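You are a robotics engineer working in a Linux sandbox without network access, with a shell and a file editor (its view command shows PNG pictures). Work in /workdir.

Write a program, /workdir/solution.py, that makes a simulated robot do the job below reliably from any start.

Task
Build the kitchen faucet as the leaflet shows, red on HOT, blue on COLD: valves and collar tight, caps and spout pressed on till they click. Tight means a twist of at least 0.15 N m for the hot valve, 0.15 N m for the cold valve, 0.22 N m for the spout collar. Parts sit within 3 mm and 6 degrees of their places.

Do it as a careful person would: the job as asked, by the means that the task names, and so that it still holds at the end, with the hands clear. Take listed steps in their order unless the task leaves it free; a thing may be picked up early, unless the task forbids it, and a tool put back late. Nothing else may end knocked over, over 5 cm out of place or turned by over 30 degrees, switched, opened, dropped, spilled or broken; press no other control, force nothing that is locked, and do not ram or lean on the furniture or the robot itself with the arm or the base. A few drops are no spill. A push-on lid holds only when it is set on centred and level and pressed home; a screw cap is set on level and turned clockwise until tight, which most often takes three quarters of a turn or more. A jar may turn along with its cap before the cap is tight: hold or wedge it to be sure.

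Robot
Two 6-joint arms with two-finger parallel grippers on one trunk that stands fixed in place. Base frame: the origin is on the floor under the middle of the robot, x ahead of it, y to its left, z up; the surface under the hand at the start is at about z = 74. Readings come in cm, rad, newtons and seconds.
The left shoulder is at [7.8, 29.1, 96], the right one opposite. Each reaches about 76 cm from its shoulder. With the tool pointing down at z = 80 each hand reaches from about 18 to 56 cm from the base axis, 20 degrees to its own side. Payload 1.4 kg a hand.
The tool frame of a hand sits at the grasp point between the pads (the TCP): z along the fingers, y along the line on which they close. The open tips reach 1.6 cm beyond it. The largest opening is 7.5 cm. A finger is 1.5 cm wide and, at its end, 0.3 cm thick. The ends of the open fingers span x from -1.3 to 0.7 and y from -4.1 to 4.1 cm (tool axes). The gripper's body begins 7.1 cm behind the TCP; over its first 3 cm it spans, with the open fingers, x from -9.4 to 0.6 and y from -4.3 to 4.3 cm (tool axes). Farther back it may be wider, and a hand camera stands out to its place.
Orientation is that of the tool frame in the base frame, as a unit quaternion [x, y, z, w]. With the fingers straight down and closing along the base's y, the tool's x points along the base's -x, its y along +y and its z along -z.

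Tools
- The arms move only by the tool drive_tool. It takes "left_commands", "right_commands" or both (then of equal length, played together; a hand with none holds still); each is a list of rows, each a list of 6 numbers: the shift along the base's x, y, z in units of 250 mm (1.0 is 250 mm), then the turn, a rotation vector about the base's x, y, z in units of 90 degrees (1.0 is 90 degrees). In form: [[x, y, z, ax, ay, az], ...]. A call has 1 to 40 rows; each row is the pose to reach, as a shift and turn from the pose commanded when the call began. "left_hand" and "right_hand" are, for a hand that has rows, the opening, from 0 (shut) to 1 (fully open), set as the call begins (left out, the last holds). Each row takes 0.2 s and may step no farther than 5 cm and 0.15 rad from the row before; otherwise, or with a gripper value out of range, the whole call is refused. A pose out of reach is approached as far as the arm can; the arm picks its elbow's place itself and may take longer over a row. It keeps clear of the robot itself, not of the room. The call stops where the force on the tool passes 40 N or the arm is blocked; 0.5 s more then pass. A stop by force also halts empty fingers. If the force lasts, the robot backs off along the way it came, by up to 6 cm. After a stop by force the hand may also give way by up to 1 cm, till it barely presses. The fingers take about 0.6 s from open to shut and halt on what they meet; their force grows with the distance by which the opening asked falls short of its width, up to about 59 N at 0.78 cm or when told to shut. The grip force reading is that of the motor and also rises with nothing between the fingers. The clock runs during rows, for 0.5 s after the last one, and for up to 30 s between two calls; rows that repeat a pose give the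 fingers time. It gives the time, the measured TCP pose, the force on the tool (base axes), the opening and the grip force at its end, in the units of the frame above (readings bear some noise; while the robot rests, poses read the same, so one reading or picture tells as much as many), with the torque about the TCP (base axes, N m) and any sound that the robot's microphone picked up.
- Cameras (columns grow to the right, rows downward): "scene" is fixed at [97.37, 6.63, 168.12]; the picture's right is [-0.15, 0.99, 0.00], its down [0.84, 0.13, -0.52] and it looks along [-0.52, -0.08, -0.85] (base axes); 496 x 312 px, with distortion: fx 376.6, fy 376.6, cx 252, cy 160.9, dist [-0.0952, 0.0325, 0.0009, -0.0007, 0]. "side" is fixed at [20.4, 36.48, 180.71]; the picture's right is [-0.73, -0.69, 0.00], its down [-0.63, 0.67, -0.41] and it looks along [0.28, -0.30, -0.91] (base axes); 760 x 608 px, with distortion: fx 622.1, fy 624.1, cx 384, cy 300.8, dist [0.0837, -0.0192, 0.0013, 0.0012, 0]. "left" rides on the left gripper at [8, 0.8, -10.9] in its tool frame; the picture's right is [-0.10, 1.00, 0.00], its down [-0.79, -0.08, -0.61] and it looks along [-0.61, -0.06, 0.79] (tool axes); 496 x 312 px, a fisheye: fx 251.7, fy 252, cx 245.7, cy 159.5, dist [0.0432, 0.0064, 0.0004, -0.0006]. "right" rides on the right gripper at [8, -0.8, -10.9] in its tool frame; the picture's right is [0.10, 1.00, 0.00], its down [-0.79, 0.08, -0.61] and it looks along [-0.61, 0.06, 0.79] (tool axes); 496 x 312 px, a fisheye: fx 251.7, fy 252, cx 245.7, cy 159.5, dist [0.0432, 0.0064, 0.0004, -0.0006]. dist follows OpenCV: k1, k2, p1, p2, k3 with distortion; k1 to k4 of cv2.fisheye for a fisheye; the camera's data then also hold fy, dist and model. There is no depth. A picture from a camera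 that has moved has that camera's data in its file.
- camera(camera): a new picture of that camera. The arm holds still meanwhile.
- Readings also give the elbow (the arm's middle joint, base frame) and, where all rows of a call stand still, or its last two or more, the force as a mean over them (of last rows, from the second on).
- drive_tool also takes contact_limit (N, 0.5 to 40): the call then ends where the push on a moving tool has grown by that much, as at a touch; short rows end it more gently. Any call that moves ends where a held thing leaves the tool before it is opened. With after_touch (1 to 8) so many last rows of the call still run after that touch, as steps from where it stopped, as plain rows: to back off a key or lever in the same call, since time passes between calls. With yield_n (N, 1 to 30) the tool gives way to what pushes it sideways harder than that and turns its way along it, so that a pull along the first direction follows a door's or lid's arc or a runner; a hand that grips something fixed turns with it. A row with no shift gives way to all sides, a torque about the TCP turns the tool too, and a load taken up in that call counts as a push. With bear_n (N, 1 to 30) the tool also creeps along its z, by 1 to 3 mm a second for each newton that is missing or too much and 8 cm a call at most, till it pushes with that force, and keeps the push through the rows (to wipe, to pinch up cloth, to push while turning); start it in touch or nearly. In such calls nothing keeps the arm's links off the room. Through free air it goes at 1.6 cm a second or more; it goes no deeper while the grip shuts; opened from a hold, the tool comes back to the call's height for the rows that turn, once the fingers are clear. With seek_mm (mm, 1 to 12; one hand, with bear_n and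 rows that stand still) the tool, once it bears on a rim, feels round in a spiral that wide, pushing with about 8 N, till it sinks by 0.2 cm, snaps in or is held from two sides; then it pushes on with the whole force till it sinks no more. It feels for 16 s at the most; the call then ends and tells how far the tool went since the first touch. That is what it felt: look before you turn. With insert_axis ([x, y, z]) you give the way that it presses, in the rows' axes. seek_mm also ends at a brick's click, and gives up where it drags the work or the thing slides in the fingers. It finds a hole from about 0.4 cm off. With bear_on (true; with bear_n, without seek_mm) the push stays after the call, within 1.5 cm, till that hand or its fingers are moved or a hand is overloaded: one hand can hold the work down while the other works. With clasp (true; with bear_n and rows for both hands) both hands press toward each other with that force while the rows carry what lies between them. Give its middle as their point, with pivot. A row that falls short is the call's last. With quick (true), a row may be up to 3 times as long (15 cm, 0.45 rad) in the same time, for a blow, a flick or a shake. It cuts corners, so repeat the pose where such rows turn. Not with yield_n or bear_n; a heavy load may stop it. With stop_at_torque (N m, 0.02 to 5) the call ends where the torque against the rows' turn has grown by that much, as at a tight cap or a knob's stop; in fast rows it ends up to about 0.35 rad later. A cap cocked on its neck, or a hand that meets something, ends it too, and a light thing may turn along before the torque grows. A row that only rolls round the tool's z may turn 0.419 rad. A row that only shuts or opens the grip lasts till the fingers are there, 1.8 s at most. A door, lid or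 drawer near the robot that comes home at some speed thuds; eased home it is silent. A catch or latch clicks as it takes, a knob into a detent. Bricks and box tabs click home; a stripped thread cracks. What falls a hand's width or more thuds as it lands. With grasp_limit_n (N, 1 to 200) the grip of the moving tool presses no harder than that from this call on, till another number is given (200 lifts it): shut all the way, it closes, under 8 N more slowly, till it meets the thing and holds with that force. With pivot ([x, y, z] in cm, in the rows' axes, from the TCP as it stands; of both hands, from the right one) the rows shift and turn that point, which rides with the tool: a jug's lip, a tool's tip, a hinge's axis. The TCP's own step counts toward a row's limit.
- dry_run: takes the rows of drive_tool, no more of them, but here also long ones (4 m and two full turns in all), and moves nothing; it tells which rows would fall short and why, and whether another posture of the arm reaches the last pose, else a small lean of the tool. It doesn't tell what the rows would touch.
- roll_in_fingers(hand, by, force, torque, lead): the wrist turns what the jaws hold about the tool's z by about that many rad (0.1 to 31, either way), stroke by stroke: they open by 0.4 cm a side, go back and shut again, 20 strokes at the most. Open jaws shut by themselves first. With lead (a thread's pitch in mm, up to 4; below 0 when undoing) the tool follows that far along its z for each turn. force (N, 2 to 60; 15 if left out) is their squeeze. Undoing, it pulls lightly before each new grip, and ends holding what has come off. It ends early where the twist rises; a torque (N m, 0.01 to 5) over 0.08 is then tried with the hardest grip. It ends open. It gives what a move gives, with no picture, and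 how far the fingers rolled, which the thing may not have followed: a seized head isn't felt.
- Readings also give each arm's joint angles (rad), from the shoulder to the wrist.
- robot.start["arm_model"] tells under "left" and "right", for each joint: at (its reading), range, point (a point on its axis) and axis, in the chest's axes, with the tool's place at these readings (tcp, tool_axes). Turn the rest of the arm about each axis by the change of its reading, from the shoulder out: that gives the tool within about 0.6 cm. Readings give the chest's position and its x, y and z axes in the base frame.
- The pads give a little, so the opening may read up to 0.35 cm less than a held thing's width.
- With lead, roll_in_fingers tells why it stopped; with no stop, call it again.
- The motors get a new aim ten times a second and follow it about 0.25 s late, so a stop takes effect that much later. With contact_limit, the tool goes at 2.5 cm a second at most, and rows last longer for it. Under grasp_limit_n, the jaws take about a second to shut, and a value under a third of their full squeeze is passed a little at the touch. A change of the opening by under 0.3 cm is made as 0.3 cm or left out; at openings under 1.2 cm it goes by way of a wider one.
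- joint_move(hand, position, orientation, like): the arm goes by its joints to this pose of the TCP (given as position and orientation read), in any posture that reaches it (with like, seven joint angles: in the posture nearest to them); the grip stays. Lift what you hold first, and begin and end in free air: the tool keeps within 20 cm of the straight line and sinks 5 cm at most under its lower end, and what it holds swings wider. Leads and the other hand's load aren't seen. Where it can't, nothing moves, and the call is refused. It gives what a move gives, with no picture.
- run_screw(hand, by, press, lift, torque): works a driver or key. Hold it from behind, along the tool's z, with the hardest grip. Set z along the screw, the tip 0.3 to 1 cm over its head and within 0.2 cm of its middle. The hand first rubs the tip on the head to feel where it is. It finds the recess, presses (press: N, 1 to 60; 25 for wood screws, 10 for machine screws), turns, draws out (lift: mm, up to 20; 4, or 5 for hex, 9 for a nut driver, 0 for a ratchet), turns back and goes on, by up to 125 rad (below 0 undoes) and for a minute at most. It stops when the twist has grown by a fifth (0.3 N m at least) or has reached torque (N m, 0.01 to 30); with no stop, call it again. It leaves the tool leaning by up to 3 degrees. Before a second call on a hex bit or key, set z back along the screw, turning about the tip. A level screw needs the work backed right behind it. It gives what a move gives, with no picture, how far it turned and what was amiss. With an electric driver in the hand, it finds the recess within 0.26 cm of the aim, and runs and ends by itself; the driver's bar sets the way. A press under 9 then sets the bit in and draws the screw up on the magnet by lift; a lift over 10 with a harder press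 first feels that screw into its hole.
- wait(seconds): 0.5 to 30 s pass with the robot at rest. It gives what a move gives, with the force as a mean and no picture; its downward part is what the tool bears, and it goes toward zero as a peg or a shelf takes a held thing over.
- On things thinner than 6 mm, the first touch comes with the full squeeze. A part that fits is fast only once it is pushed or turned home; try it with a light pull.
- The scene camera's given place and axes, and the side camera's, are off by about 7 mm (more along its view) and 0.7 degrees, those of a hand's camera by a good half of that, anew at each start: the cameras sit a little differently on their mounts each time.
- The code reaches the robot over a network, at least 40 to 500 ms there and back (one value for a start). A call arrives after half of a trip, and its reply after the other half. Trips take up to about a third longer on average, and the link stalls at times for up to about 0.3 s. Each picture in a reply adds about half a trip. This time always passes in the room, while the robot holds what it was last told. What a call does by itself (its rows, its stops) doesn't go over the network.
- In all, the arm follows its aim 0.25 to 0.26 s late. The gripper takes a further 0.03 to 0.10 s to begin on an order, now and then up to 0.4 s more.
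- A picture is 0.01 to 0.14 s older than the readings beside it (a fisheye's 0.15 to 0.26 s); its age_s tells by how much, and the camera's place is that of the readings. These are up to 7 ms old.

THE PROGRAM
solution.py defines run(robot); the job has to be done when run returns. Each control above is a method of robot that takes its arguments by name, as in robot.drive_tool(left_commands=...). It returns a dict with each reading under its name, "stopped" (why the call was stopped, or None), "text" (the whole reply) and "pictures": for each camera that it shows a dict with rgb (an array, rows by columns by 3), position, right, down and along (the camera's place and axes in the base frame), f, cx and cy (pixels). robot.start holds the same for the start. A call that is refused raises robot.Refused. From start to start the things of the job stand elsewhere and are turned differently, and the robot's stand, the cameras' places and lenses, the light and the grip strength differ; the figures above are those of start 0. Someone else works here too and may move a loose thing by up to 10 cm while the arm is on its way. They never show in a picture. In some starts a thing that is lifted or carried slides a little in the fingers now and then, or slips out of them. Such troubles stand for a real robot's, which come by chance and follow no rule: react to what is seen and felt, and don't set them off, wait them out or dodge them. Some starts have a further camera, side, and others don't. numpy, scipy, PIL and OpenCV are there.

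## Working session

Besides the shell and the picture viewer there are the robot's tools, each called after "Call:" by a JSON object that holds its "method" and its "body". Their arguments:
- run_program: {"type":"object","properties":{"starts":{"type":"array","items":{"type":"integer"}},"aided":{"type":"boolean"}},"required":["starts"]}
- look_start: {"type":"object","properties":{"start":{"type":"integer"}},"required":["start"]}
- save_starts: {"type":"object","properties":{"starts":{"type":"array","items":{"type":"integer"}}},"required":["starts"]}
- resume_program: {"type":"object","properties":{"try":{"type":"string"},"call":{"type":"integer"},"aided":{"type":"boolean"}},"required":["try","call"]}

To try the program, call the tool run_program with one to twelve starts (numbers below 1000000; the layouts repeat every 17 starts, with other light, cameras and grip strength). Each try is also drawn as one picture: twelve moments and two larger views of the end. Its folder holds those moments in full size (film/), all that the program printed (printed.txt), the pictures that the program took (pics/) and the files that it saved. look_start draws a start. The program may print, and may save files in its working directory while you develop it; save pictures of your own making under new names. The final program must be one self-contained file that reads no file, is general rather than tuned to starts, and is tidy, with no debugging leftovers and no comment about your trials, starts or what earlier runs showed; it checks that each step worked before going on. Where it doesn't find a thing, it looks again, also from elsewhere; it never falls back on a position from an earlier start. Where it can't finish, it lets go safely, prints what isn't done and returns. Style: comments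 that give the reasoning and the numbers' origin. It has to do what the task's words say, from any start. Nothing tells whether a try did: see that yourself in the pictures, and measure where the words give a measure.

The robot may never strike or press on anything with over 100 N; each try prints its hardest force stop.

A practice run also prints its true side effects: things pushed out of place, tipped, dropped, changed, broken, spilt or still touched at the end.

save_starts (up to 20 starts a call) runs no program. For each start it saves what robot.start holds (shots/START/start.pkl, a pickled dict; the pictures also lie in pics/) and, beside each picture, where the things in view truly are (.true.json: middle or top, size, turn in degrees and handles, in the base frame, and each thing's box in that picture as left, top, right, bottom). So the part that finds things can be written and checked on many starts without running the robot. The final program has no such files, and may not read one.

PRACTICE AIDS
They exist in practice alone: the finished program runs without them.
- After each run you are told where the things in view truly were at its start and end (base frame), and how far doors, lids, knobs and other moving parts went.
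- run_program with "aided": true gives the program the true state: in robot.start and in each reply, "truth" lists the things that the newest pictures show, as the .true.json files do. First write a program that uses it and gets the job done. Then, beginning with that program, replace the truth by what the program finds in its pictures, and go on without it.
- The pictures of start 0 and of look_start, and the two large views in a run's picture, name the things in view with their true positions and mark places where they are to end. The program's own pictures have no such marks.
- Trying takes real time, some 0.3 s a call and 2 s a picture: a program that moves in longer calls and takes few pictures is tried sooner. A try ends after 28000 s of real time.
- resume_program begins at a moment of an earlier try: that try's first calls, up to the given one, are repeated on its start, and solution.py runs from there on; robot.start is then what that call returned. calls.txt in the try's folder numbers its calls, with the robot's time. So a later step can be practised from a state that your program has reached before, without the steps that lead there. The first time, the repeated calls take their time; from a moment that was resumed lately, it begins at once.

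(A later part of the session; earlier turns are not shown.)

```bash
cd /workdir; cat src/45_fit.py; sed -n 60,100p src/55_parts.py
```

```text
# ------------------------------------------------------------------ fitting shapes to pictures

BORE, MIRROR = 7, 8      # two more: the dark inside of a hole, and chrome that shows the table when upright
# Typical colours, of which only the differences count. An edge of chrome may go either way.
TINTS = np.array([[85, 105, 112], [150, 115, 65], [170, 125, 30], [150, 30, 35], [30, 50, 130],
                  [25, 25, 25]], float)


def contrast(inner, outer):
    """The colour step to expect across an edge, as a unit vector; zero if any will do."""
    if BORE in (inner, outer) or BLACK in (inner, outer):
        return np.full(3, (outer in (BORE, BLACK)) - float(inner in (BORE, BLACK))) / math.sqrt(3)
    if max(inner, outer) >= PALE:
        return np.zeros(3)
    step = TINTS[inner] - TINTS[outer]
    return unit(step - step.mean())


def edge_rows(points, along, outward, cue):
    return np.hstack(np.broadcast_arrays(points, along, outward, cue))


def carried_edges(pose, rows):
    return np.c_[carry(pose, rows[:, :3]), rows[:, 3:6] @ pose[:3, :3].T, rows[:, 6:9] @ pose[:3, :3].T, rows[:, 9:]]


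class Lathe:
    """A piece that is round about its z. Its outline runs from the foot outward, up and inward;
    each corner (radius, height, material) names the material up to the next. The first and
    the last corner make no rim."""

    def __init__(self, outline, pose=np.eye(4)):
        self.pose, self.back = pose, inverse(pose)
        self.corners, self.materials = np.array([c[:2] for c in outline], float), [c[2] for c in outline[:-1]]
        steps = np.diff(self.corners, axis=0)
        self.normals = unit(np.c_[steps[:, 1], -steps[:, 0]])
        self.low = self.corners[:, 1].min() - 0.1
        closed = np.r_[self.corners, [(self.corners[:, 0].min(), z) for z in self.corners[[-1, 0], 1]]]
        cells = np.round((closed - [0, self.low]) / 0.04).astype(np.int32)
        section = np.zeros(cells.max(0)[::-1] + 3, np.uint8)
        self.section = cv2.erode(cv2.fillPoly(section, [cells], 1), np.ones((3, 3))) > 0

    def contains(self, points):
        local = carry(self.back, points)
        row = np.clip((local[..., 2] - self.low) / 0.04 + 0.5, 0, self.section.shape[0] - 1)
        column = np.minimum(np.hypot(local[..., 0], local[..., 1]) / 0.04 + 0.5, self.section.shape[1] - 1)
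        return self.section[row.astype(int), column.astype(int)]

    def material_at(self, points):
        """The material of the outline's outermost band at each point's height."""
        height = carry(self.back, points)[:, 2:]
        (r, low), high = self.corners[:-1].T, self.corners[1:, 1]
        return np.array(self.materials)[(r * (height >= low) * (height < high)).argmax(1)]

    def edges(self, eye, spacing):
        """Rows of point, direction, outward side and colour step, for the edges that face the eye."""
        eye = carry(self.back, eye)
        rows = [np.zeros((0, 12))]
        for k, (r, z) in enumerate(self.corners[:-1]):
            normal, material = self.normals[k], self.materials[k]
            # The two lines along which the band after this corner is seen edge-on.
            cosine = (r - normal[1] * (eye[2] - z) / (normal[0] + 1e-9)) / (math.hypot(*eye[:2]) + 1e-9)
            if normal[0] > 0.05 and abs(cosine) < 0.98 and material != BORE:
                dr, dz = self.corners[k + 1] - self.corners[k]
                count = round(math.hypot(dr, dz) / spacing)
                share = (np.arange(count)[:, None] + 0.5) / max(count, 1)
                for angle in heading(eye) + math.acos(cosine) * np.array([-1, 1]):
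                    out = np.array([math.cos(angle), math.sin(angle), 0])
                    rows.append(edge_rows((r + share * dr) * out + (z + share * dz) * UP, dr * out + dz * UP,
                                          normal[0] * out + normal[1] * UP, contrast(material, TOP)))
            if k > 0 and r > 0:
                angle = np.linspace(0, 2 * math.pi, max(6, round(2 * math.pi * r / spacing)), endpoint=False)
                out = np.c_[np.cos(angle), np.sin(angle), 0 * angle]
                points, along = r * out + z * UP, np.cross(UP, out)
                before, after = (n[0] * out + n[1] * UP for n in self.normals[k - 1:k + 1])
                below, above = (((eye - points) * n).sum(1) > 0 for n in (before, after))
                earlier = self.materials[k - 1]
                behind = BORE if BORE in (earlier, material) else TOP
                onward = np.cross(after, along)
                for seen, outward, cue in ((below & above, onward, contrast(earlier, material)),
                                           (below & ~above, after, contrast(earlier, behind)),
                                           (above & ~below, before, contrast(material, behind))):
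                    rows.append(edge_rows(points, along, outward, cue)[seen])
        return carried_edges(self.pose, np.concatenate(rows))


class Prism:
    """An upright piece with flat sides; its corners are given anticlockwise."""

    def __init__(self, corners, low, high, material):
        self.corners, self.low, self.high, self.material = np.c_[corners, np.zeros(len(corners))], low, high, material
        self.sides = np.roll(self.corners, -1, 0) - self.corners
        self.normals = unit(np.cross(self.sides, UP))

    def contains(self, points):
        inside = (points @ self.normals.T < (self.corners * self.normals).sum(1) - 0.05).all(-1)
        return inside & (points[..., 2] > self.low + 0.05) & (points[..., 2] < self.high - 0.05)

    def material_at(self, points):
        return np.full(len(points), self.material)

    def edges(self, eye, spacing):
        rows = []
        for k, (corner, side, normal) in enumerate(zip(self.corners, self.sides, self.normals)):
            low, high = corner + self.low * UP, corner + self.high * UP
            for start, way, other in ((low, side, -UP), (high, side, UP), (low, high - low, self.normals[k - 1])):
                facing = int((eye - start) @ normal > 0) + int((eye - start) @ other > 0)
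                count = round(np.linalg.norm(way) / spacing / 1.5)
                if facing and count:
                    points = start + (np.arange(count)[:, None] + 0.5) / count * way
                    rows.append(edge_rows(points, way, normal + other, contrast(self.material, TOP) * (facing == 1)))
        return np.concatenate(rows)


class Bend:
    """A chrome tube bent to half a circle, which stands over its middle in the x-z plane."""

    def __init__(self, middle, radius, thickness):
        self.middle, self.radius, self.thickness = np.array(middle, float), radius, thickness

    def contains(self, points):
        x, y, z = np.moveaxis(points - self.middle, -1, 0)
        return (z > 0) & (np.hypot(np.hypot(x, z) - self.radius, y) < self.thickness - 0.05)

    def material_at(self, points):
        return np.full(len(points), PALE)

    def edges(self, eye, spacing):
        angle = np.linspace(0, math.pi, round(math.pi * self.radius / spacing))
        out = np.c_[np.cos(angle), 0 * angle, np.sin(angle)]
        core, along = self.middle + self.radius * out, np.cross(out, [0, 1, 0])
        aside = unit(np.cross(along, eye - core))
        toward = np.cross(aside, along)
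        lean = self.thickness / ((eye - core) * toward).sum(1, keepdims=True)
        sides = [sign * aside * np.sqrt(np.maximum(1 - lean ** 2, 0)) + lean * toward for sign in (-1, 1)]
        return np.concatenate([edge_rows(core + self.thickness * side, along, side, np.zeros(3)) for side in sides])


class Fingers:
    """A hand's two fingers at this opening, with the body behind them."""

    def __init__(self, opening, pose=np.eye(4)):
        self.opening, self.pose = opening, pose
        z, far, inner, outer = FINGER.T
        outline = np.r_[np.c_[far, inner, z][::-1], np.c_[0 * z + FINGER_NEAR_EDGE, outer, z]]
        self.outlines = [(outline + [0, opening / 2, 0]) * [1, sign, 1] for sign in (1, -1)]

    def contains(self, points):
        x, y, z = np.moveaxis((points - place_of(self.pose)) @ self.pose[:3, :3], -1, 0)
        far, inner, outer = (np.interp(-z, -FINGER[:, 0], column) for column in FINGER.T[1:])
        inner = np.where(z > FINGER[-1, 0], inner + 0.05, -FULL_OPENING)
        return ((z < TIP - 0.05) & (z > -22) & (x > far + 0.05) & (x < FINGER_NEAR_EDGE - 0.05)
                & (np.abs(y) > inner + self.opening / 2) & (np.abs(y) < self.opening / 2 + outer - 0.05))

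    def edges(self, eye, spacing):
        """Their outline as the hand's own camera sees it."""
        rows = []
        for sign, outline in zip((1, -1), self.outlines):
            for start, end in zip(outline[3:], outline[4:]):
                count = math.ceil(distance(start, end) / spacing)
                points = start + (np.arange(count)[:, None] + 0.5) / count * (end - start)
                rows.append(edge_rows(points, end - start, sign * np.cross(eye - start, end - start), contrast(BLACK, TOP)))
        return np.concatenate(rows)


def hidden(eye, points, pieces):
    """Which points have one of the pieces between them and the eye."""
    reach = np.linalg.norm(eye - points, axis=-1)[..., None, None]
    steps = np.minimum(np.geomspace(0.15, 30, 36)[:, None], reach)
    along = points[..., None, :] + steps * unit(eye - points)[..., None, :]
    return np.any([piece.contains(along).any(-1) for piece in pieces], axis=0) & (len(pieces) > 0)


def edges_near(picture, pieces, pose, pivot, width, others):
    """For the shape's visible edges: how far across each the picture's three best edges lie
    (pixels, within width), how clear they are (0 to 1), and how they move with the pivot."""
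    eye = place_of(picture.pose)
    local_eye = carry(inverse(pose), eye)
    spacing = 3.0 * distance(eye, place_of(pivot)) / picture.focal[0]
    rows = np.concatenate([piece.edges(local_eye, spacing) for piece in pieces])
    points, cue = carry(pose, rows[:, :3]), rows[:, 9:]
    pixels = picture.project(points)
    seen = sample(picture.plain, pixels) > 0.99
    seen[seen] = ~(hidden(local_eye, rows[seen, :3], pieces) | hidden(eye, points[seen], list(others) + picture.own_hand))
    if not seen.any():
        return np.zeros((0, 3)), np.zeros((0, 3)), np.zeros((0, 6))
    rows, points, cue, pixels = rows[seen], points[seen], cue[seen], pixels[seen]
    slope = (picture.project(points[:, None] + 0.01 * np.eye(3)) - pixels[:, None]) / 0.01
    along = unit(np.einsum("ni,nij->nj", rows[:, 3:6] @ pose[:3, :3].T, slope))
    across = along[:, ::-1] * [1, -1]
    pull = np.einsum("nij,nj->ni", slope, across)
    side = np.sign((pull * (rows[:, 6:9] @ pose[:3, :3].T)).sum(1))[:, None]
    across, pull = across * side, pull * side

    # Two lines of samples cross each edge: their sum shows steps across it, their difference
    # shows steps along it, which belong to something else.
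    offsets = np.arange(-width - 1.5, width + 1.6, 0.5)
    line = pixels[:, None] + offsets[:, None] * across[:, None]
    one, two = sample(picture.smooth, np.array([line - along[:, None], line + along[:, None]]))
    level = (one + two)[:, 2:-2].mean(-1) / 2 + 20
    step, askew = ((one + two)[:, :-4] - (one + two)[:, 4:]) / 2, (one - two)[:, 2:-2]
    by_cue = cue.any(1)[:, None]
    step, askew = (np.where(by_cue, 1.5 * (v * cue[:, None]).sum(-1), np.linalg.norm(v, axis=-1)) for v in (step, askew))
    clear = np.maximum(step - np.abs(askew), 0) / level * (sample(picture.plain, line[:, 2:-2]) > 0.5)
    before, peak, after = step[:, :-2], step[:, 1:-1], step[:, 2:]
    clear = np.where((peak > before) & (peak >= after), clear[:, 1:-1], 0)
    where = offsets[3:-3] + 0.25 * np.clip((before - after) / np.minimum(before - 2 * peak + after, -1e-6), -1, 1)
    best = np.argsort(-clear / (1 + (offsets[3:-3] / width) ** 2), axis=1)[:, :3]
    where, clear = np.take_along_axis(where, best, 1), np.take_along_axis(clear, best, 1)
    motion = np.c_[pull @ pivot[:3, :3], np.cross(points - place_of(pivot), pull) @ pivot[:3, :3]]
    return where, clear ** 2 / (clear ** 2 + 0.15 ** 2), motion


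def offset(A, B):
    """Shift and turn from pose A to pose B, in A's axes."""
    return np.concatenate([place_of(B) - place_of(A), rotvec_between(A, B)], -1) @ np.kron(np.eye(2), A[:3, :3])


class Fit:
    """The pose at which a thing's edges lie best on those in a picture.

    The thing may be off by about spread: three shifts (cm) along and three turns (rad) about the
    axes of pivot. Afterwards, support is the share of its edges that were found, count how many
    were in view, and doubt the covariance of the pivot's pose."""

    def __init__(self, thing, picture, pivot, spread, others=()):
        self.picture, self.pose, self.pivot, self.support, self.count = picture, thing.pose, pivot, 0.0, 0
        ray = (place_of(pivot) - place_of(picture.pose)) @ pivot[:3, :3]
        pixel = np.linalg.norm(ray) / picture.focal[0]
        wide = np.clip(2.5 * (spread[:3].max() + 2 * spread[3:5].max()) / pixel, 3, 14)
        # The first round starts from many poses, since any edge nearby can trap a single one.
        for width, tries, blurs in ((wide, 60, np.geomspace(wide / 3, 0.8, 7)), (4, 1, (1.5, 1, 0.8, 0.7)),
                                    (2.5, 1, (0.7, 0.6, 0.6))):
            where, clear, motion = edges_near(picture, thing.shape.pieces, self.pose, self.pivot, width, others)
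            if len(where) < 8:
                self.support = 0.0
                return
            so_far = offset(pivot, self.pivot)
            moves = np.random.default_rng(0).normal(size=(tries, 6)) * spread * (np.arange(tries) > 0)[:, None]
            for blur in blurs:
                match = clear * np.exp(-0.5 * ((where - (moves @ motion.T)[..., None]) / blur) ** 2)
                aim, weight = where[np.arange(len(where)), match.argmax(-1)], 0.5 * match.max(-1) / blur ** 2
                sureness = (motion.T * weight[:, None]) @ motion
                pull = (weight * aim) @ motion - so_far / spread ** 2
                moves = np.linalg.solve(sureness + np.diag(spread ** -2), pull[..., None])[..., 0]
            match = (clear * np.exp(-0.5 * ((where - (moves @ motion.T)[..., None]) / 0.8) ** 2)).max(-1)
            best = np.argmax(match.sum(1) - (((moves + so_far) / spread) ** 2).sum(1))
            self.pivot = self.pivot @ frame(moves[best, :3], moves[best, 3:])
            self.pose = self.pivot @ inverse(pivot) @ thing.pose
            self.support, self.count = match[best].mean(), len(where)
        # A third of a pixel of bias in the outline spoils the distance and lean of a small thing.
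        bias = pixel / 3 / thing.shape.size
        self.doubt = np.linalg.inv(sureness[best] + 0.1 * np.eye(6)) + np.diag(np.repeat([picture.play, bias + 0.002], 3) ** 2)
        self.doubt[:3, :3] += np.outer(ray, ray) * bias ** 2


class Shape:
    """Pieces that belong together, with the middle and the radius of the whole."""

    def __init__(self, pieces, middle, size):
        self.pieces, self.middle, self.size = pieces, np.array(middle, float), size


class Thing:
    """A shape at some pose. It can serve as a piece of a larger shape."""

    def __init__(self, shape, pose):
        self.shape, self.pose, self.fits = shape, pose, []
        self.support = self.rating = 0.0

    @property
    def middle(self):
        return carry(self.pose, self.shape.middle)

    def contains(self, points):
        inside = (points - self.middle) ** 2 @ np.ones(3) < (self.shape.size + 0.3) ** 2
        local = carry(inverse(self.pose), points[inside])
        inside[inside] = np.any([piece.contains(local) for piece in self.shape.pieces], axis=0)
        return inside

    def edges(self, eye, spacing):
        eye = carry(inverse(self.pose), eye)
        return carried_edges(self.pose, np.concatenate([piece.edges(eye, spacing) for piece in self.shape.pieces]))

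    def flipped(self):
        """The thing turned end over end."""
        return Thing(self.shape, self.pose @ shift(*self.shape.middle) @ spin(X, math.pi) @ shift(*-self.shape.middle))

    def fit(self, picture, shifts, turns, others=()):
        return Fit(self, picture, shift(*self.middle), spread_of(shifts, turns), others)

    def located(self, pictures, spread, others=(), pivot=None):
        """The thing at the pose that suits all pictures, each counted by what it is sure of."""
        pivot = shift(*self.middle) if pivot is None else pivot
        thing = self
        for leeway in (spread, np.minimum(spread, spread_of(0.15, 0.05))):
            fits = [Fit(thing, picture, thing.pose @ inverse(self.pose) @ pivot, leeway, others) for picture in pictures]
            fits = [fit for fit in fits if fit.support > 0]
            total, pull = np.diag(spread ** -2), np.zeros(6)
            for fit in fits:
                weight = np.linalg.inv(fit.doubt) * (fit.support / max(f.support for f in fits)) ** 4
                total, pull = total + weight, pull + weight @ offset(pivot, fit.pivot)
            move = np.linalg.solve(total, pull)
            thing = Thing(self.shape, pivot @ frame(move[:3], move[3:]) @ inverse(pivot) @ self.pose)
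        thing.fits = fits
        thing.support = sum(fit.support * fit.count for fit in fits) / (sum(fit.count for fit in fits) + 5)
        return thing


def spread_of(shifts, turns):
    return np.r_[np.broadcast_to(shifts, 3), np.broadcast_to(turns, 3)]


# ------------------------------------------------------------------ searching the table

CELL = 0.25


class Overview:
    """What the pictures show together at each place and height over a part of the table."""

    def __init__(self, pictures, low, high, cell=CELL, ground=None, trust=lambda eye, points: 1.0, doubt=0.03):
        """Heights count from ground(places) if that is given, else from the floor.
        trust(eye, points) tells how much a picture from there says about these points.
        doubt speaks against every material as much as that many pictures from 30 cm."""
        self.pictures, self.trust, self.doubt, self.cell, self.layers = pictures, trust, doubt, cell, {}
        self.grid = np.stack(np.meshgrid(*[np.arange(a, b, cell) for a, b in zip(low, high)], indexing="ij"), -1)
        self.ground = ground(self.grid) if ground else np.zeros(self.grid.shape[:2])

    def layer(self, height):
        """Each material's share at this height, near pictures counting most; 0 where none shows it."""
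        if height not in self.layers:
            points = np.dstack([self.grid, self.ground + height])
            total, weights = np.zeros(points.shape[:2] + (PALE + 1,), np.float32), np.full(points.shape[:2], self.doubt)
            for picture in self.pictures:
                # Weights change slowly, so every fourth cell will do for them.
                eye, few = place_of(picture.pose), points[2::4, 2::4]
                coarse = (30 / np.linalg.norm(few - eye, axis=-1)) ** 3 * sample(np.full_like(picture.free, 255), picture.project(few))
                coarse[coarse <= 0.1] = 0
                coarse[coarse > 0.1] *= self.trust(eye, few[coarse > 0.1])
                weight = cv2.resize(coarse, points.shape[1::-1])
                seen = weight > 0.02
                pixels = np.full(points.shape[:2] + (2,), -9.0)
                pixels[seen] = picture.project(points[seen])
                weight = (weight * sample(picture.free, pixels)).astype(np.float32)
                total += sample(picture.materials, pixels) * weight[..., None]
                weights += weight
            self.layers[height] = (total / weights[..., None]).astype(np.float32)
        return self.layers[height]

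    def match(self, pattern, yaw):
        """Score of a pattern (rows of x, y, height, material, weight) laid on each place."""
        cells = np.round(pattern[:, :2] @ spin(Z, yaw)[:2, :2].T / self.cell).astype(int)
        reach, score = np.abs(cells).max(), 0
        for height, material in np.unique(pattern[:, 2:4], axis=0):
            mine = (pattern[:, 2] == height) & (pattern[:, 3] == material)
            kernel = np.zeros((2 * reach + 1,) * 2, np.float32)
            np.add.at(kernel, tuple((cells[mine] + reach).T), pattern[mine, 4])
            layer = np.ascontiguousarray(self.layer(height)[..., int(material)])
            score = score + cv2.filter2D(layer, -1, kernel, borderType=cv2.BORDER_CONSTANT)
        return score

    def best(self, pattern, yaws, allowed, least, otherwise):
        """The pose on the floor of the pattern's best place, if it scores at least that."""
        scores = np.where(allowed, [self.match(pattern, yaw) for yaw in yaws], -np.inf)
        k, i, j = np.unravel_index(scores.argmax(), scores.shape)
        return shift(*self.grid[i, j]) @ spin(Z, yaws[k]) if scores[k, i, j] >= least else otherwise


def patch(half_x, half_y, height, material, weight, at=(0.0, 0.0), hole=(0.0, 0.0)):
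    """Pattern rows for a rectangle, or a frame round a hole, whose weights add up to weight."""
    x, y = (v.ravel() for v in np.meshgrid(np.arange(-half_x, half_x + 0.01, CELL), np.arange(-half_y, half_y + 0.01, CELL)))
    kept = (np.abs(x) >= hole[0]) | (np.abs(y) >= hole[1])
    return np.stack(np.broadcast_arrays(x[kept] + at[0], y[kept] + at[1], height, material, weight / kept.sum()), -1)


def ring(inner, outer, height, material, weight):
    """Pattern rows for a ring, whose weights add up to weight."""
    rows = patch(outer, outer, height, material, 1.0)
    radii = np.hypot(rows[:, 0], rows[:, 1])
    rows = rows[(inner <= radii) & (radii < outer)]
    rows[:, 4] = weight / len(rows)
    return rows


def all_of(material, corners):
    return [(r, z, material) for r, z in corners]


def valve(name, colour):
    corners = np.arange(6) * math.pi / 3 + math.pi / 6
    return Kind(name, [
        Lathe(all_of(BRASS, [(0, 0), (0.82, 0), (0.82, 0.77)])),
        Prism(1.5 * np.c_[np.cos(corners), np.sin(corners)], 0.77, 2.32, BRASS),
        Lathe([(0.97, 2.32, BRASS), (0.97, 2.7, colour)] + all_of(BRASS, [
            (0.97, 3.4), (0.82, 3.7), (0.35, 3.7), (0.35, 6.7), (0, 6.7)]))], [lying(1.3)], 0.5, math.pi / 3)


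def cap(name, colour, usual):
    outline = [(0.4, 0.9, BORE)] + all_of(colour, [(0.4, 0), (0.97, 0), (0.97, 1.17), (0, 1.5)])
    return Kind(name, [Lathe(outline)], [lying(0.97), upside_down(1.5)], usual)


WASHER = Kind("washer", [Lathe(all_of(BLACK, [(0, 0), (0.92, 0)]) + all_of(BRASS, [
    (0.92, 0.38), (0.92, 0.52), (0.27, 0.52), (0.27, 2.8), (0, 2.8)]))], [lying(1.03, math.radians(106))], 0.55)
# Of a washer in its dark seat only the stem shows, and not by its colour.
WASHER_STEM = Shape([Lathe(all_of(PALE, [(0.27, 0.52), (0.27, 2.8), (0, 2.8)]))], WASHER.middle, WASHER.size)
HOT_VALVE, COLD_VALVE = valve("hot valve", RED), valve("cold valve", BLUE)
SHROUD = Kind("shroud", [Lathe([(1.75, 1.0, BORE)] + all_of(MIRROR, [(1.75, 0), (2.1, 0)]) + all_of(PALE, [
    (2.1, 3.78), (1.52, 4.68), (1.2, 5.2), (0.42, 5.2), (0.42, 4.9)]))],
    [lying(2.1), upside_down(5.2)], 0.43)
# Other parts have the same colours on their heads; a shroud then shows a pale rim round a dark bore.
SHROUD.patterns.append((SHROUD.rests[-1], np.concatenate([
    ring(0, 1.6, 5.2, BLACK, 0.5), ring(1.7, 2.15, 5.2, PALE, 0.5), ring(2.5, 3.4, 5.2, BLACK, -0.5), ring(2.5, 3.4, 5.2, PALE, -0.5)])))
BALL = [(0.38, 2.06), (0.62, 2.38), (0.62, 2.78), (0.3, 3.0), (0, 3.0)]
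BAR = all_of(PALE, [(r, -z) for r, z in BALL[::-1]] + BALL)
HANDLE = Kind("handle", [Lathe(all_of(PALE, [(0.44, 0.3), (0.44, 0), (1.18, 0), (1.18, 1.6), (0.44, 1.6), (0.44, 1.3)]))]
              + [Lathe(BAR, shift(z=0.8) @ spin(axis, math.pi / 2)) for axis in (X, Y)], [], 0.38, math.pi / 2)
HOT_CAP, COLD_CAP = cap("hot cap", RED, 0.75), cap("cold cap", BLUE, 0.52)
SEAL = Kind("seal", [Lathe(all_of(BLACK, [(1.07, 0.25), (1.07, 0), (1.7, 0), (1.7, 0.5), (1.07, 0.5), (1.07, 0.25)]))], [], 0.6)
COLLAR = Kind("collar", [Lathe([(0.95, 1.0, BORE)] + all_of(PALE, [
    (0.95, 0), (1.6, 0), (1.7, 0.07), (1.7, 1.58), (1.62, 1.65), (1.62, 2.53), (1.62, 4.73), (1.55, 4.8)])
    + [(0.96, 4.8, BORE), (0.96, 3.8)])], [lying(1.7), upside_down(4.8)], 0.38)
# On end, its side mirrors whatever it stands on, but its rim stays pale.
```

```bash
cd /workdir; sed -n 1,103p src/40_see.py; sed -n 1,58p src/55_parts.py; grep -n "measure" runs/043_start143/log.txt | cut -c1-230 | sed -n 9,20p
```

```text
# ------------------------------------------------------------------ pictures

CAMERA_PITCH = math.radians(37.6)    # the hand cameras look this far off the fingers' direction
TOP, WOOD, BRASS, RED, BLUE, BLACK, PALE = range(7)     # materials; PALE is chrome, paper or wall


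def ramp(x, low, high):
    return np.clip((x - low) / (high - low), 0, 1)


def sample(image, pixels):
    """The image's values at these pixels; 0 outside of it. Bytes stand for shares from 0 to 1."""
    shape = pixels.shape[:-1] + image.shape[2:]
    if not pixels.size:
        return np.zeros(shape, np.float32)
    grid = pixels.astype(np.float32).reshape(-1, pixels.shape[-2], 2)
    values = cv2.remap(image, grid[..., 0], grid[..., 1], cv2.INTER_LINEAR).reshape(shape)
    return values / np.float32(255) if image.dtype == np.uint8 else values


class Picture:
    """A picture of a hand camera, with where that camera was."""

    def __init__(self, arm, data):
        self.arm, self.opening, self.read_tool = arm, arm.width, arm.read_pose()
        self.rgb = np.asarray(data["rgb"])
        self.focal, self.middle = np.array([data["f"], data["fy"]]), np.array([data["cx"], data["cy"]])
        self.lens = np.asarray(data["dist"], float)
        self.reckon()

    @property
    def smooth(self):
        return cv2.GaussianBlur(self.rgb.astype(np.float32), (0, 0), 0.6)

    def reckon(self):
        """Work out the camera's pose from the arm's readings; play is how good that is (cm)."""
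        self.put(self.arm.to_true(self.read_tool) @ self.arm.mount, 0.12)
        self.free, self.plain = self.hand_masks()

    def put(self, pose, play):
        self.pose, self.play, self.tool = pose, play, pose @ inverse(self.arm.mount)
        self.own_hand = [Fingers(self.opening, self.tool)]

    def project(self, points):
        """Pixels of points, by OpenCV's fisheye model."""
        local = (points - place_of(self.pose)) @ self.pose[:3, :3]
        off_axis = np.hypot(local[..., 0], local[..., 1]) + 1e-9
        angle = np.arctan2(off_axis, local[..., 2])
        bent = angle * np.polyval(np.r_[self.lens[::-1], 1.0], np.minimum(angle, 1.4) ** 2)
        return self.middle + self.focal * local[..., :2] * (bent / off_axis)[..., None]

    def hand_masks(self):
        """Two masks: 0 where the hand's own fingers and body are, and 0 where their edges are."""
        free, plain = np.full((2,) + self.rgb.shape[:2], 255, np.uint8)
        body = [(FINGER_NEAR_EDGE, y, -6.0) for y in np.linspace(-6.5, 6.5, 8)] + [(-9, 14, -9), (-9, -14, -9)]
        outlines = [np.round(self.project(carry(self.tool, piece))).astype(np.int32)
                    for piece in [body] + Fingers(self.opening).outlines]
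        for outline in outlines:
            cv2.fillPoly(free, [outline], 0.0)
        cv2.polylines(cv2.fillPoly(plain, outlines[:1], 0.0), outlines, False, 0.0)
        return [cv2.erode(mask, np.ones((size, size)), borderValue=0) for mask, size in ((free, 5), (plain, 3))]

    def without(self, clouds):
        """A copy in which the outline round each cloud of points doesn't count."""
        other = copy.copy(self)
        other.materials, other.free = self.materials, self.free.copy()
        for cloud in clouds:
            cv2.fillConvexPoly(other.free, cv2.convexHull(np.round(self.project(cloud)).astype(np.int32)), 0.0)
        return other

    def materials(self):
        """How much each pixel looks like each material.

        Ratios of the colour channels don't change in shadows, and taken against those of the
        blue table they don't change with the camera's colour cast either."""
        logs = np.log(self.smooth + 4)
        warm = logs[..., 0] - logs[..., 2]
        green = logs[..., 1] - (logs[..., 0] + logs[..., 2]) / 2
        light = logs.mean(2)
        seen = self.free > 0
        table = seen & (warm < np.percentile(warm[seen], 3) + 0.15)
        warm, green, light = (c - np.median(c[table]) for c in (warm, green, light))
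        coloured = ramp(warm, 0.5, 0.9)
        brass = ramp(green, 0.1, 0.25) * coloured
        red = ramp(-green, 0.2, 0.45) * ramp(warm, 0.3, 0.7)
        blue = ramp(-warm, 0.25, 0.55)
        black = ramp(-light, 0.6, 1.1) * (1 - np.maximum(coloured, blue))
        top = (1 - ramp(np.abs(warm), 0.1, 0.25)) * (1 - black) * (1 - ramp(light, 0.35, 0.6))
        wood = coloured * (1 - np.maximum(brass, red))
        pale = ramp(1 - top - black - blue - cv2.dilate(coloured, np.ones((3, 3))), 0, 1) * ramp(light, -0.5, -0.1)
        return (255 * np.dstack([top, wood, brass, red, blue, black, pale])).astype(np.uint8)


def viewpoint(arm, target, azimuth, slant, away):
    """Tool poses whose camera sees target from that side, slant off the vertical and away cm off.

    The target comes into the picture's upper part, which the fingers leave free."""
    tool = pointing(azimuth, slant - CAMERA_PITCH + 0.38)
    camera = target - away * pointing(azimuth, slant)[..., :3, 2]
    return shift(*np.moveaxis(camera - place_of(tool @ arm.mount), -1, 0)) @ tool


# ------------------------------------------------------------------ the loose parts

# A part's frame has its origin in the middle of its foot and its z upward, as it is built in.
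# Its shape (cm) was measured in close pictures.

def lying(height, tilt=math.pi / 2):
    """A part's pose at rest on level 0, its foot's middle at height, tilted toward x."""
    return shift(z=height) @ spin(Y, tilt)


def upside_down(length):
    return lying(length, math.pi)


PATTERN_HEIGHTS = np.array([0.25, 0.45, 1.1, 2.0, 3.0, 4.5])


class Kind(Shape):
    """One kind of part. It can rest standing or in the given poses, and looks the same after a
    turn by period about its axis. Edge fits of it usually find that share of its edges."""

    def __init__(self, name, pieces, rests, usual, period=0.0):
        self.name, self.usual, self.period = name, usual, period
        axis = np.arange(-14, 4, 0.2)
        points = np.stack(np.meshgrid(axis, axis[axis > -4], np.arange(0.1, 18, 0.2)), -1).reshape(-1, 3)
        self.body = points[np.any([piece.contains(points) for piece in pieces], axis=0)]
        self.points = self.body[np.unique(np.round(self.body / 0.5), axis=0, return_index=True)[1]]      # one in each half centimetre
        middle = (self.body.min(0) + self.body.max(0)) / 2
        super().__init__(pieces, middle, np.linalg.norm(self.body - middle, axis=1).max())
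        self.rests = [shift(*-carry(rest, self.middle)[:2]) @ rest for rest in [np.eye(4)] + rests]
        self.reversible = any(rest[2, 2] < -0.99 for rest in rests)      # its ends are easily mistaken
        self.patterns = [(rest, self.pattern(rest)) for rest in self.rests if rest[2, 2] > -0.99]

    def pattern(self, rest):
        """Pattern rows for the part at rest: its colours inside of it, and not in a rim round it."""
        axis = np.arange(-round(self.size + 1.5), round(self.size + 1.5) + 0.1, CELL)
        heights = PATTERN_HEIGHTS[PATTERN_HEIGHTS < carry(rest, self.body)[:, 2].max()]
        grid = np.stack(np.meshgrid(axis, axis, heights, indexing="ij"), -1)
        local, material = carry(inverse(rest), grid), np.full(grid.shape[:3], -1)
        for piece in self.pieces:
            inside = piece.contains(local)
            material[inside] = piece.material_at(local[inside])
        away = ndimage.distance_transform_edt((material < 0).all(-1), CELL)
        rim = grid[(away > 0.4) & (away < 1.3)].reshape(-1, 3)
        material[material == MIRROR] = -1 if abs(rest[2, 2]) > 0.9 else PALE
        materials, counts = np.unique(material[(material >= 0) & (material != BORE)], return_counts=True)
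        rows = []
        for each, share in zip(materials, np.sqrt(counts) / np.sqrt(counts).sum()):
            mine = grid[material == each]
            for points, weight in ((mine, share), (rim[np.isin(rim[:, 2], mine[:, 2])], -share)):
                rows.append(np.c_[points, np.tile([each, weight / len(points)], (len(points), 1))])
        return np.concatenate(rows)

    def yaws(self, rest):
        """The turns about the vertical that make a difference in this rest."""
        upright = abs(rest[2, 2]) > 0.99
59:[345 581s] >> Setback: stopped in row 9 (left hand): the held thing left the tool; the commanded pose is now the measured one
72:[412 692s]    measure pic 76 d 0.11 off [0.08 0.3 ] z 85.17 hold [ 0.8  -0.01  5.69] ['0.45/142 0.33/90', '0.45/142 0.33/90'] err [0.03 0.03 0.07] tilt 1/1 true [43.5, -14.9, 88.4] yaw 107.0
73:[417 697s]    measure pic 78 d 0.12 off [-0.07  0.18] z 82.20 hold [0.84 0.07 5.64] ['0.42/141 0.33/96'] err [0.03 0.02 0.1 ] tilt 0/0 true [43.4, -15.0, 85.4] yaw 107.0
85:[525 893s]    measure pic 85 d 0.20 off [-0.2 -0.2] z 88.33 hold [0.65 0.01 3.04] ['0.44/198 0.21/64', '0.43/198 0.22/65'] err [-0.06  0.03  0.13] tilt 1/0 true [43.4, 4.9, 90.8] yaw 67.0
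86:[530 898s]    measure pic 87 d 0.17 off [-0.21 -0.06] z 82.61 hold [ 0.73 -0.09  3.1 ] ['0.48/198 0.32/62'] err [ 0.09 -0.03  0.11] tilt 0/1 true [43.2, 5.1, 85.1] yaw 66.0
101:[604 1000s]    measure pic 97 d 0.20 off [0.14 0.12] z 88.70 hold [-0.37  0.08  2.83] ['0.55/241 0.39/83', '0.56/243 0.39/84'] err [0.13 0.06 0.1 ] tilt 0/1 true [43.5, -15.1, 91.2] yaw -60.0
102:[609 1005s]    measure pic 99 d 0.09 off [-0.1  -0.12] z 82.52 hold [-0.35  0.01  2.83] ['0.61/241 0.37/98'] err [0.1  0.12 0.12] tilt 0/1 true [43.3, -15.4, 85.0] yaw -60.0
110:[664 1074s]    measure pic 106 d 0.40 off [ 0.   -0.28] z 87.98 hold [ 0.16 -0.18  2.12] ['0.34/292 0.27/109', '0.35/286 0.27/112'] err [-0.1  -0.03 -0.02] tilt 0/1 true [43.6, 4.9, 88.8] yaw -1.0
111:[669 1078s]    measure pic 108 d 0.13 off [-0.15  0.04] z 86.74 hold [ 0.14 -0.13  2.19] ['0.35/294 0.31/111'] err [-0.06 -0.01 -0.06] tilt 1/1 true [43.4, 5.2, 87.6] yaw 0.0
130:[746 1196s]    measure pic 124 d 0.26 off [ 0.29 -0.06] z 88.08 hold [-0.12 -0.05  1.86] ['0.35/286 0.37/88', '0.36/290 0.39/88'] err [-0.01 -0.01 -0.12] tilt 0/0 true [43.8, -15.2, 89.0] yaw 89.0
131:[751 1200s]    measure pic 126 d 0.16 off [ 0.01 -0.06] z 86.81 hold [-0.09 -0.09  1.93] ['0.35/285 0.34/93'] err [ 0.04 -0.01 -0.19] tilt 2/0 true [43.5, -15.2, 87.8] yaw 89.0
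145:[835 1322s]    measure pic 136 d 0.21 off [-0.33 -0.08] z 88.11 hold [ 0.51 -0.07  2.15] ['0.58/44 0.51/23', '0.59/43 0.51/23'] err [-0.02 -0.04 -0.09] tilt 1/1 true [43.2, 5.1, 88.9] yaw -100.0
```

```bash
cd /workdir && cat src/*.py > /tmp/cur.py && cmp /tmp/cur.py sol_042_clean.py && echo same; cp sol_042_clean.py solution.py; wc -l src/*.py; ls runs | tail -5
```

```text
same
   170 src/10_geo.py
   167 src/20_arm.py
   185 src/30_plan.py
   103 src/40_see.py
   385 src/45_fit.py
    83 src/50_faucet.py
   115 src/55_parts.py
   305 src/60_scene.py
   284 src/65_grips.py
   251 src/70_crew.py
   164 src/75_hands.py
   327 src/80_fit_in.py
   201 src/85_job.py
  2740 total
042_start144
042_start145
042_start146
043_start135
043_start143
```

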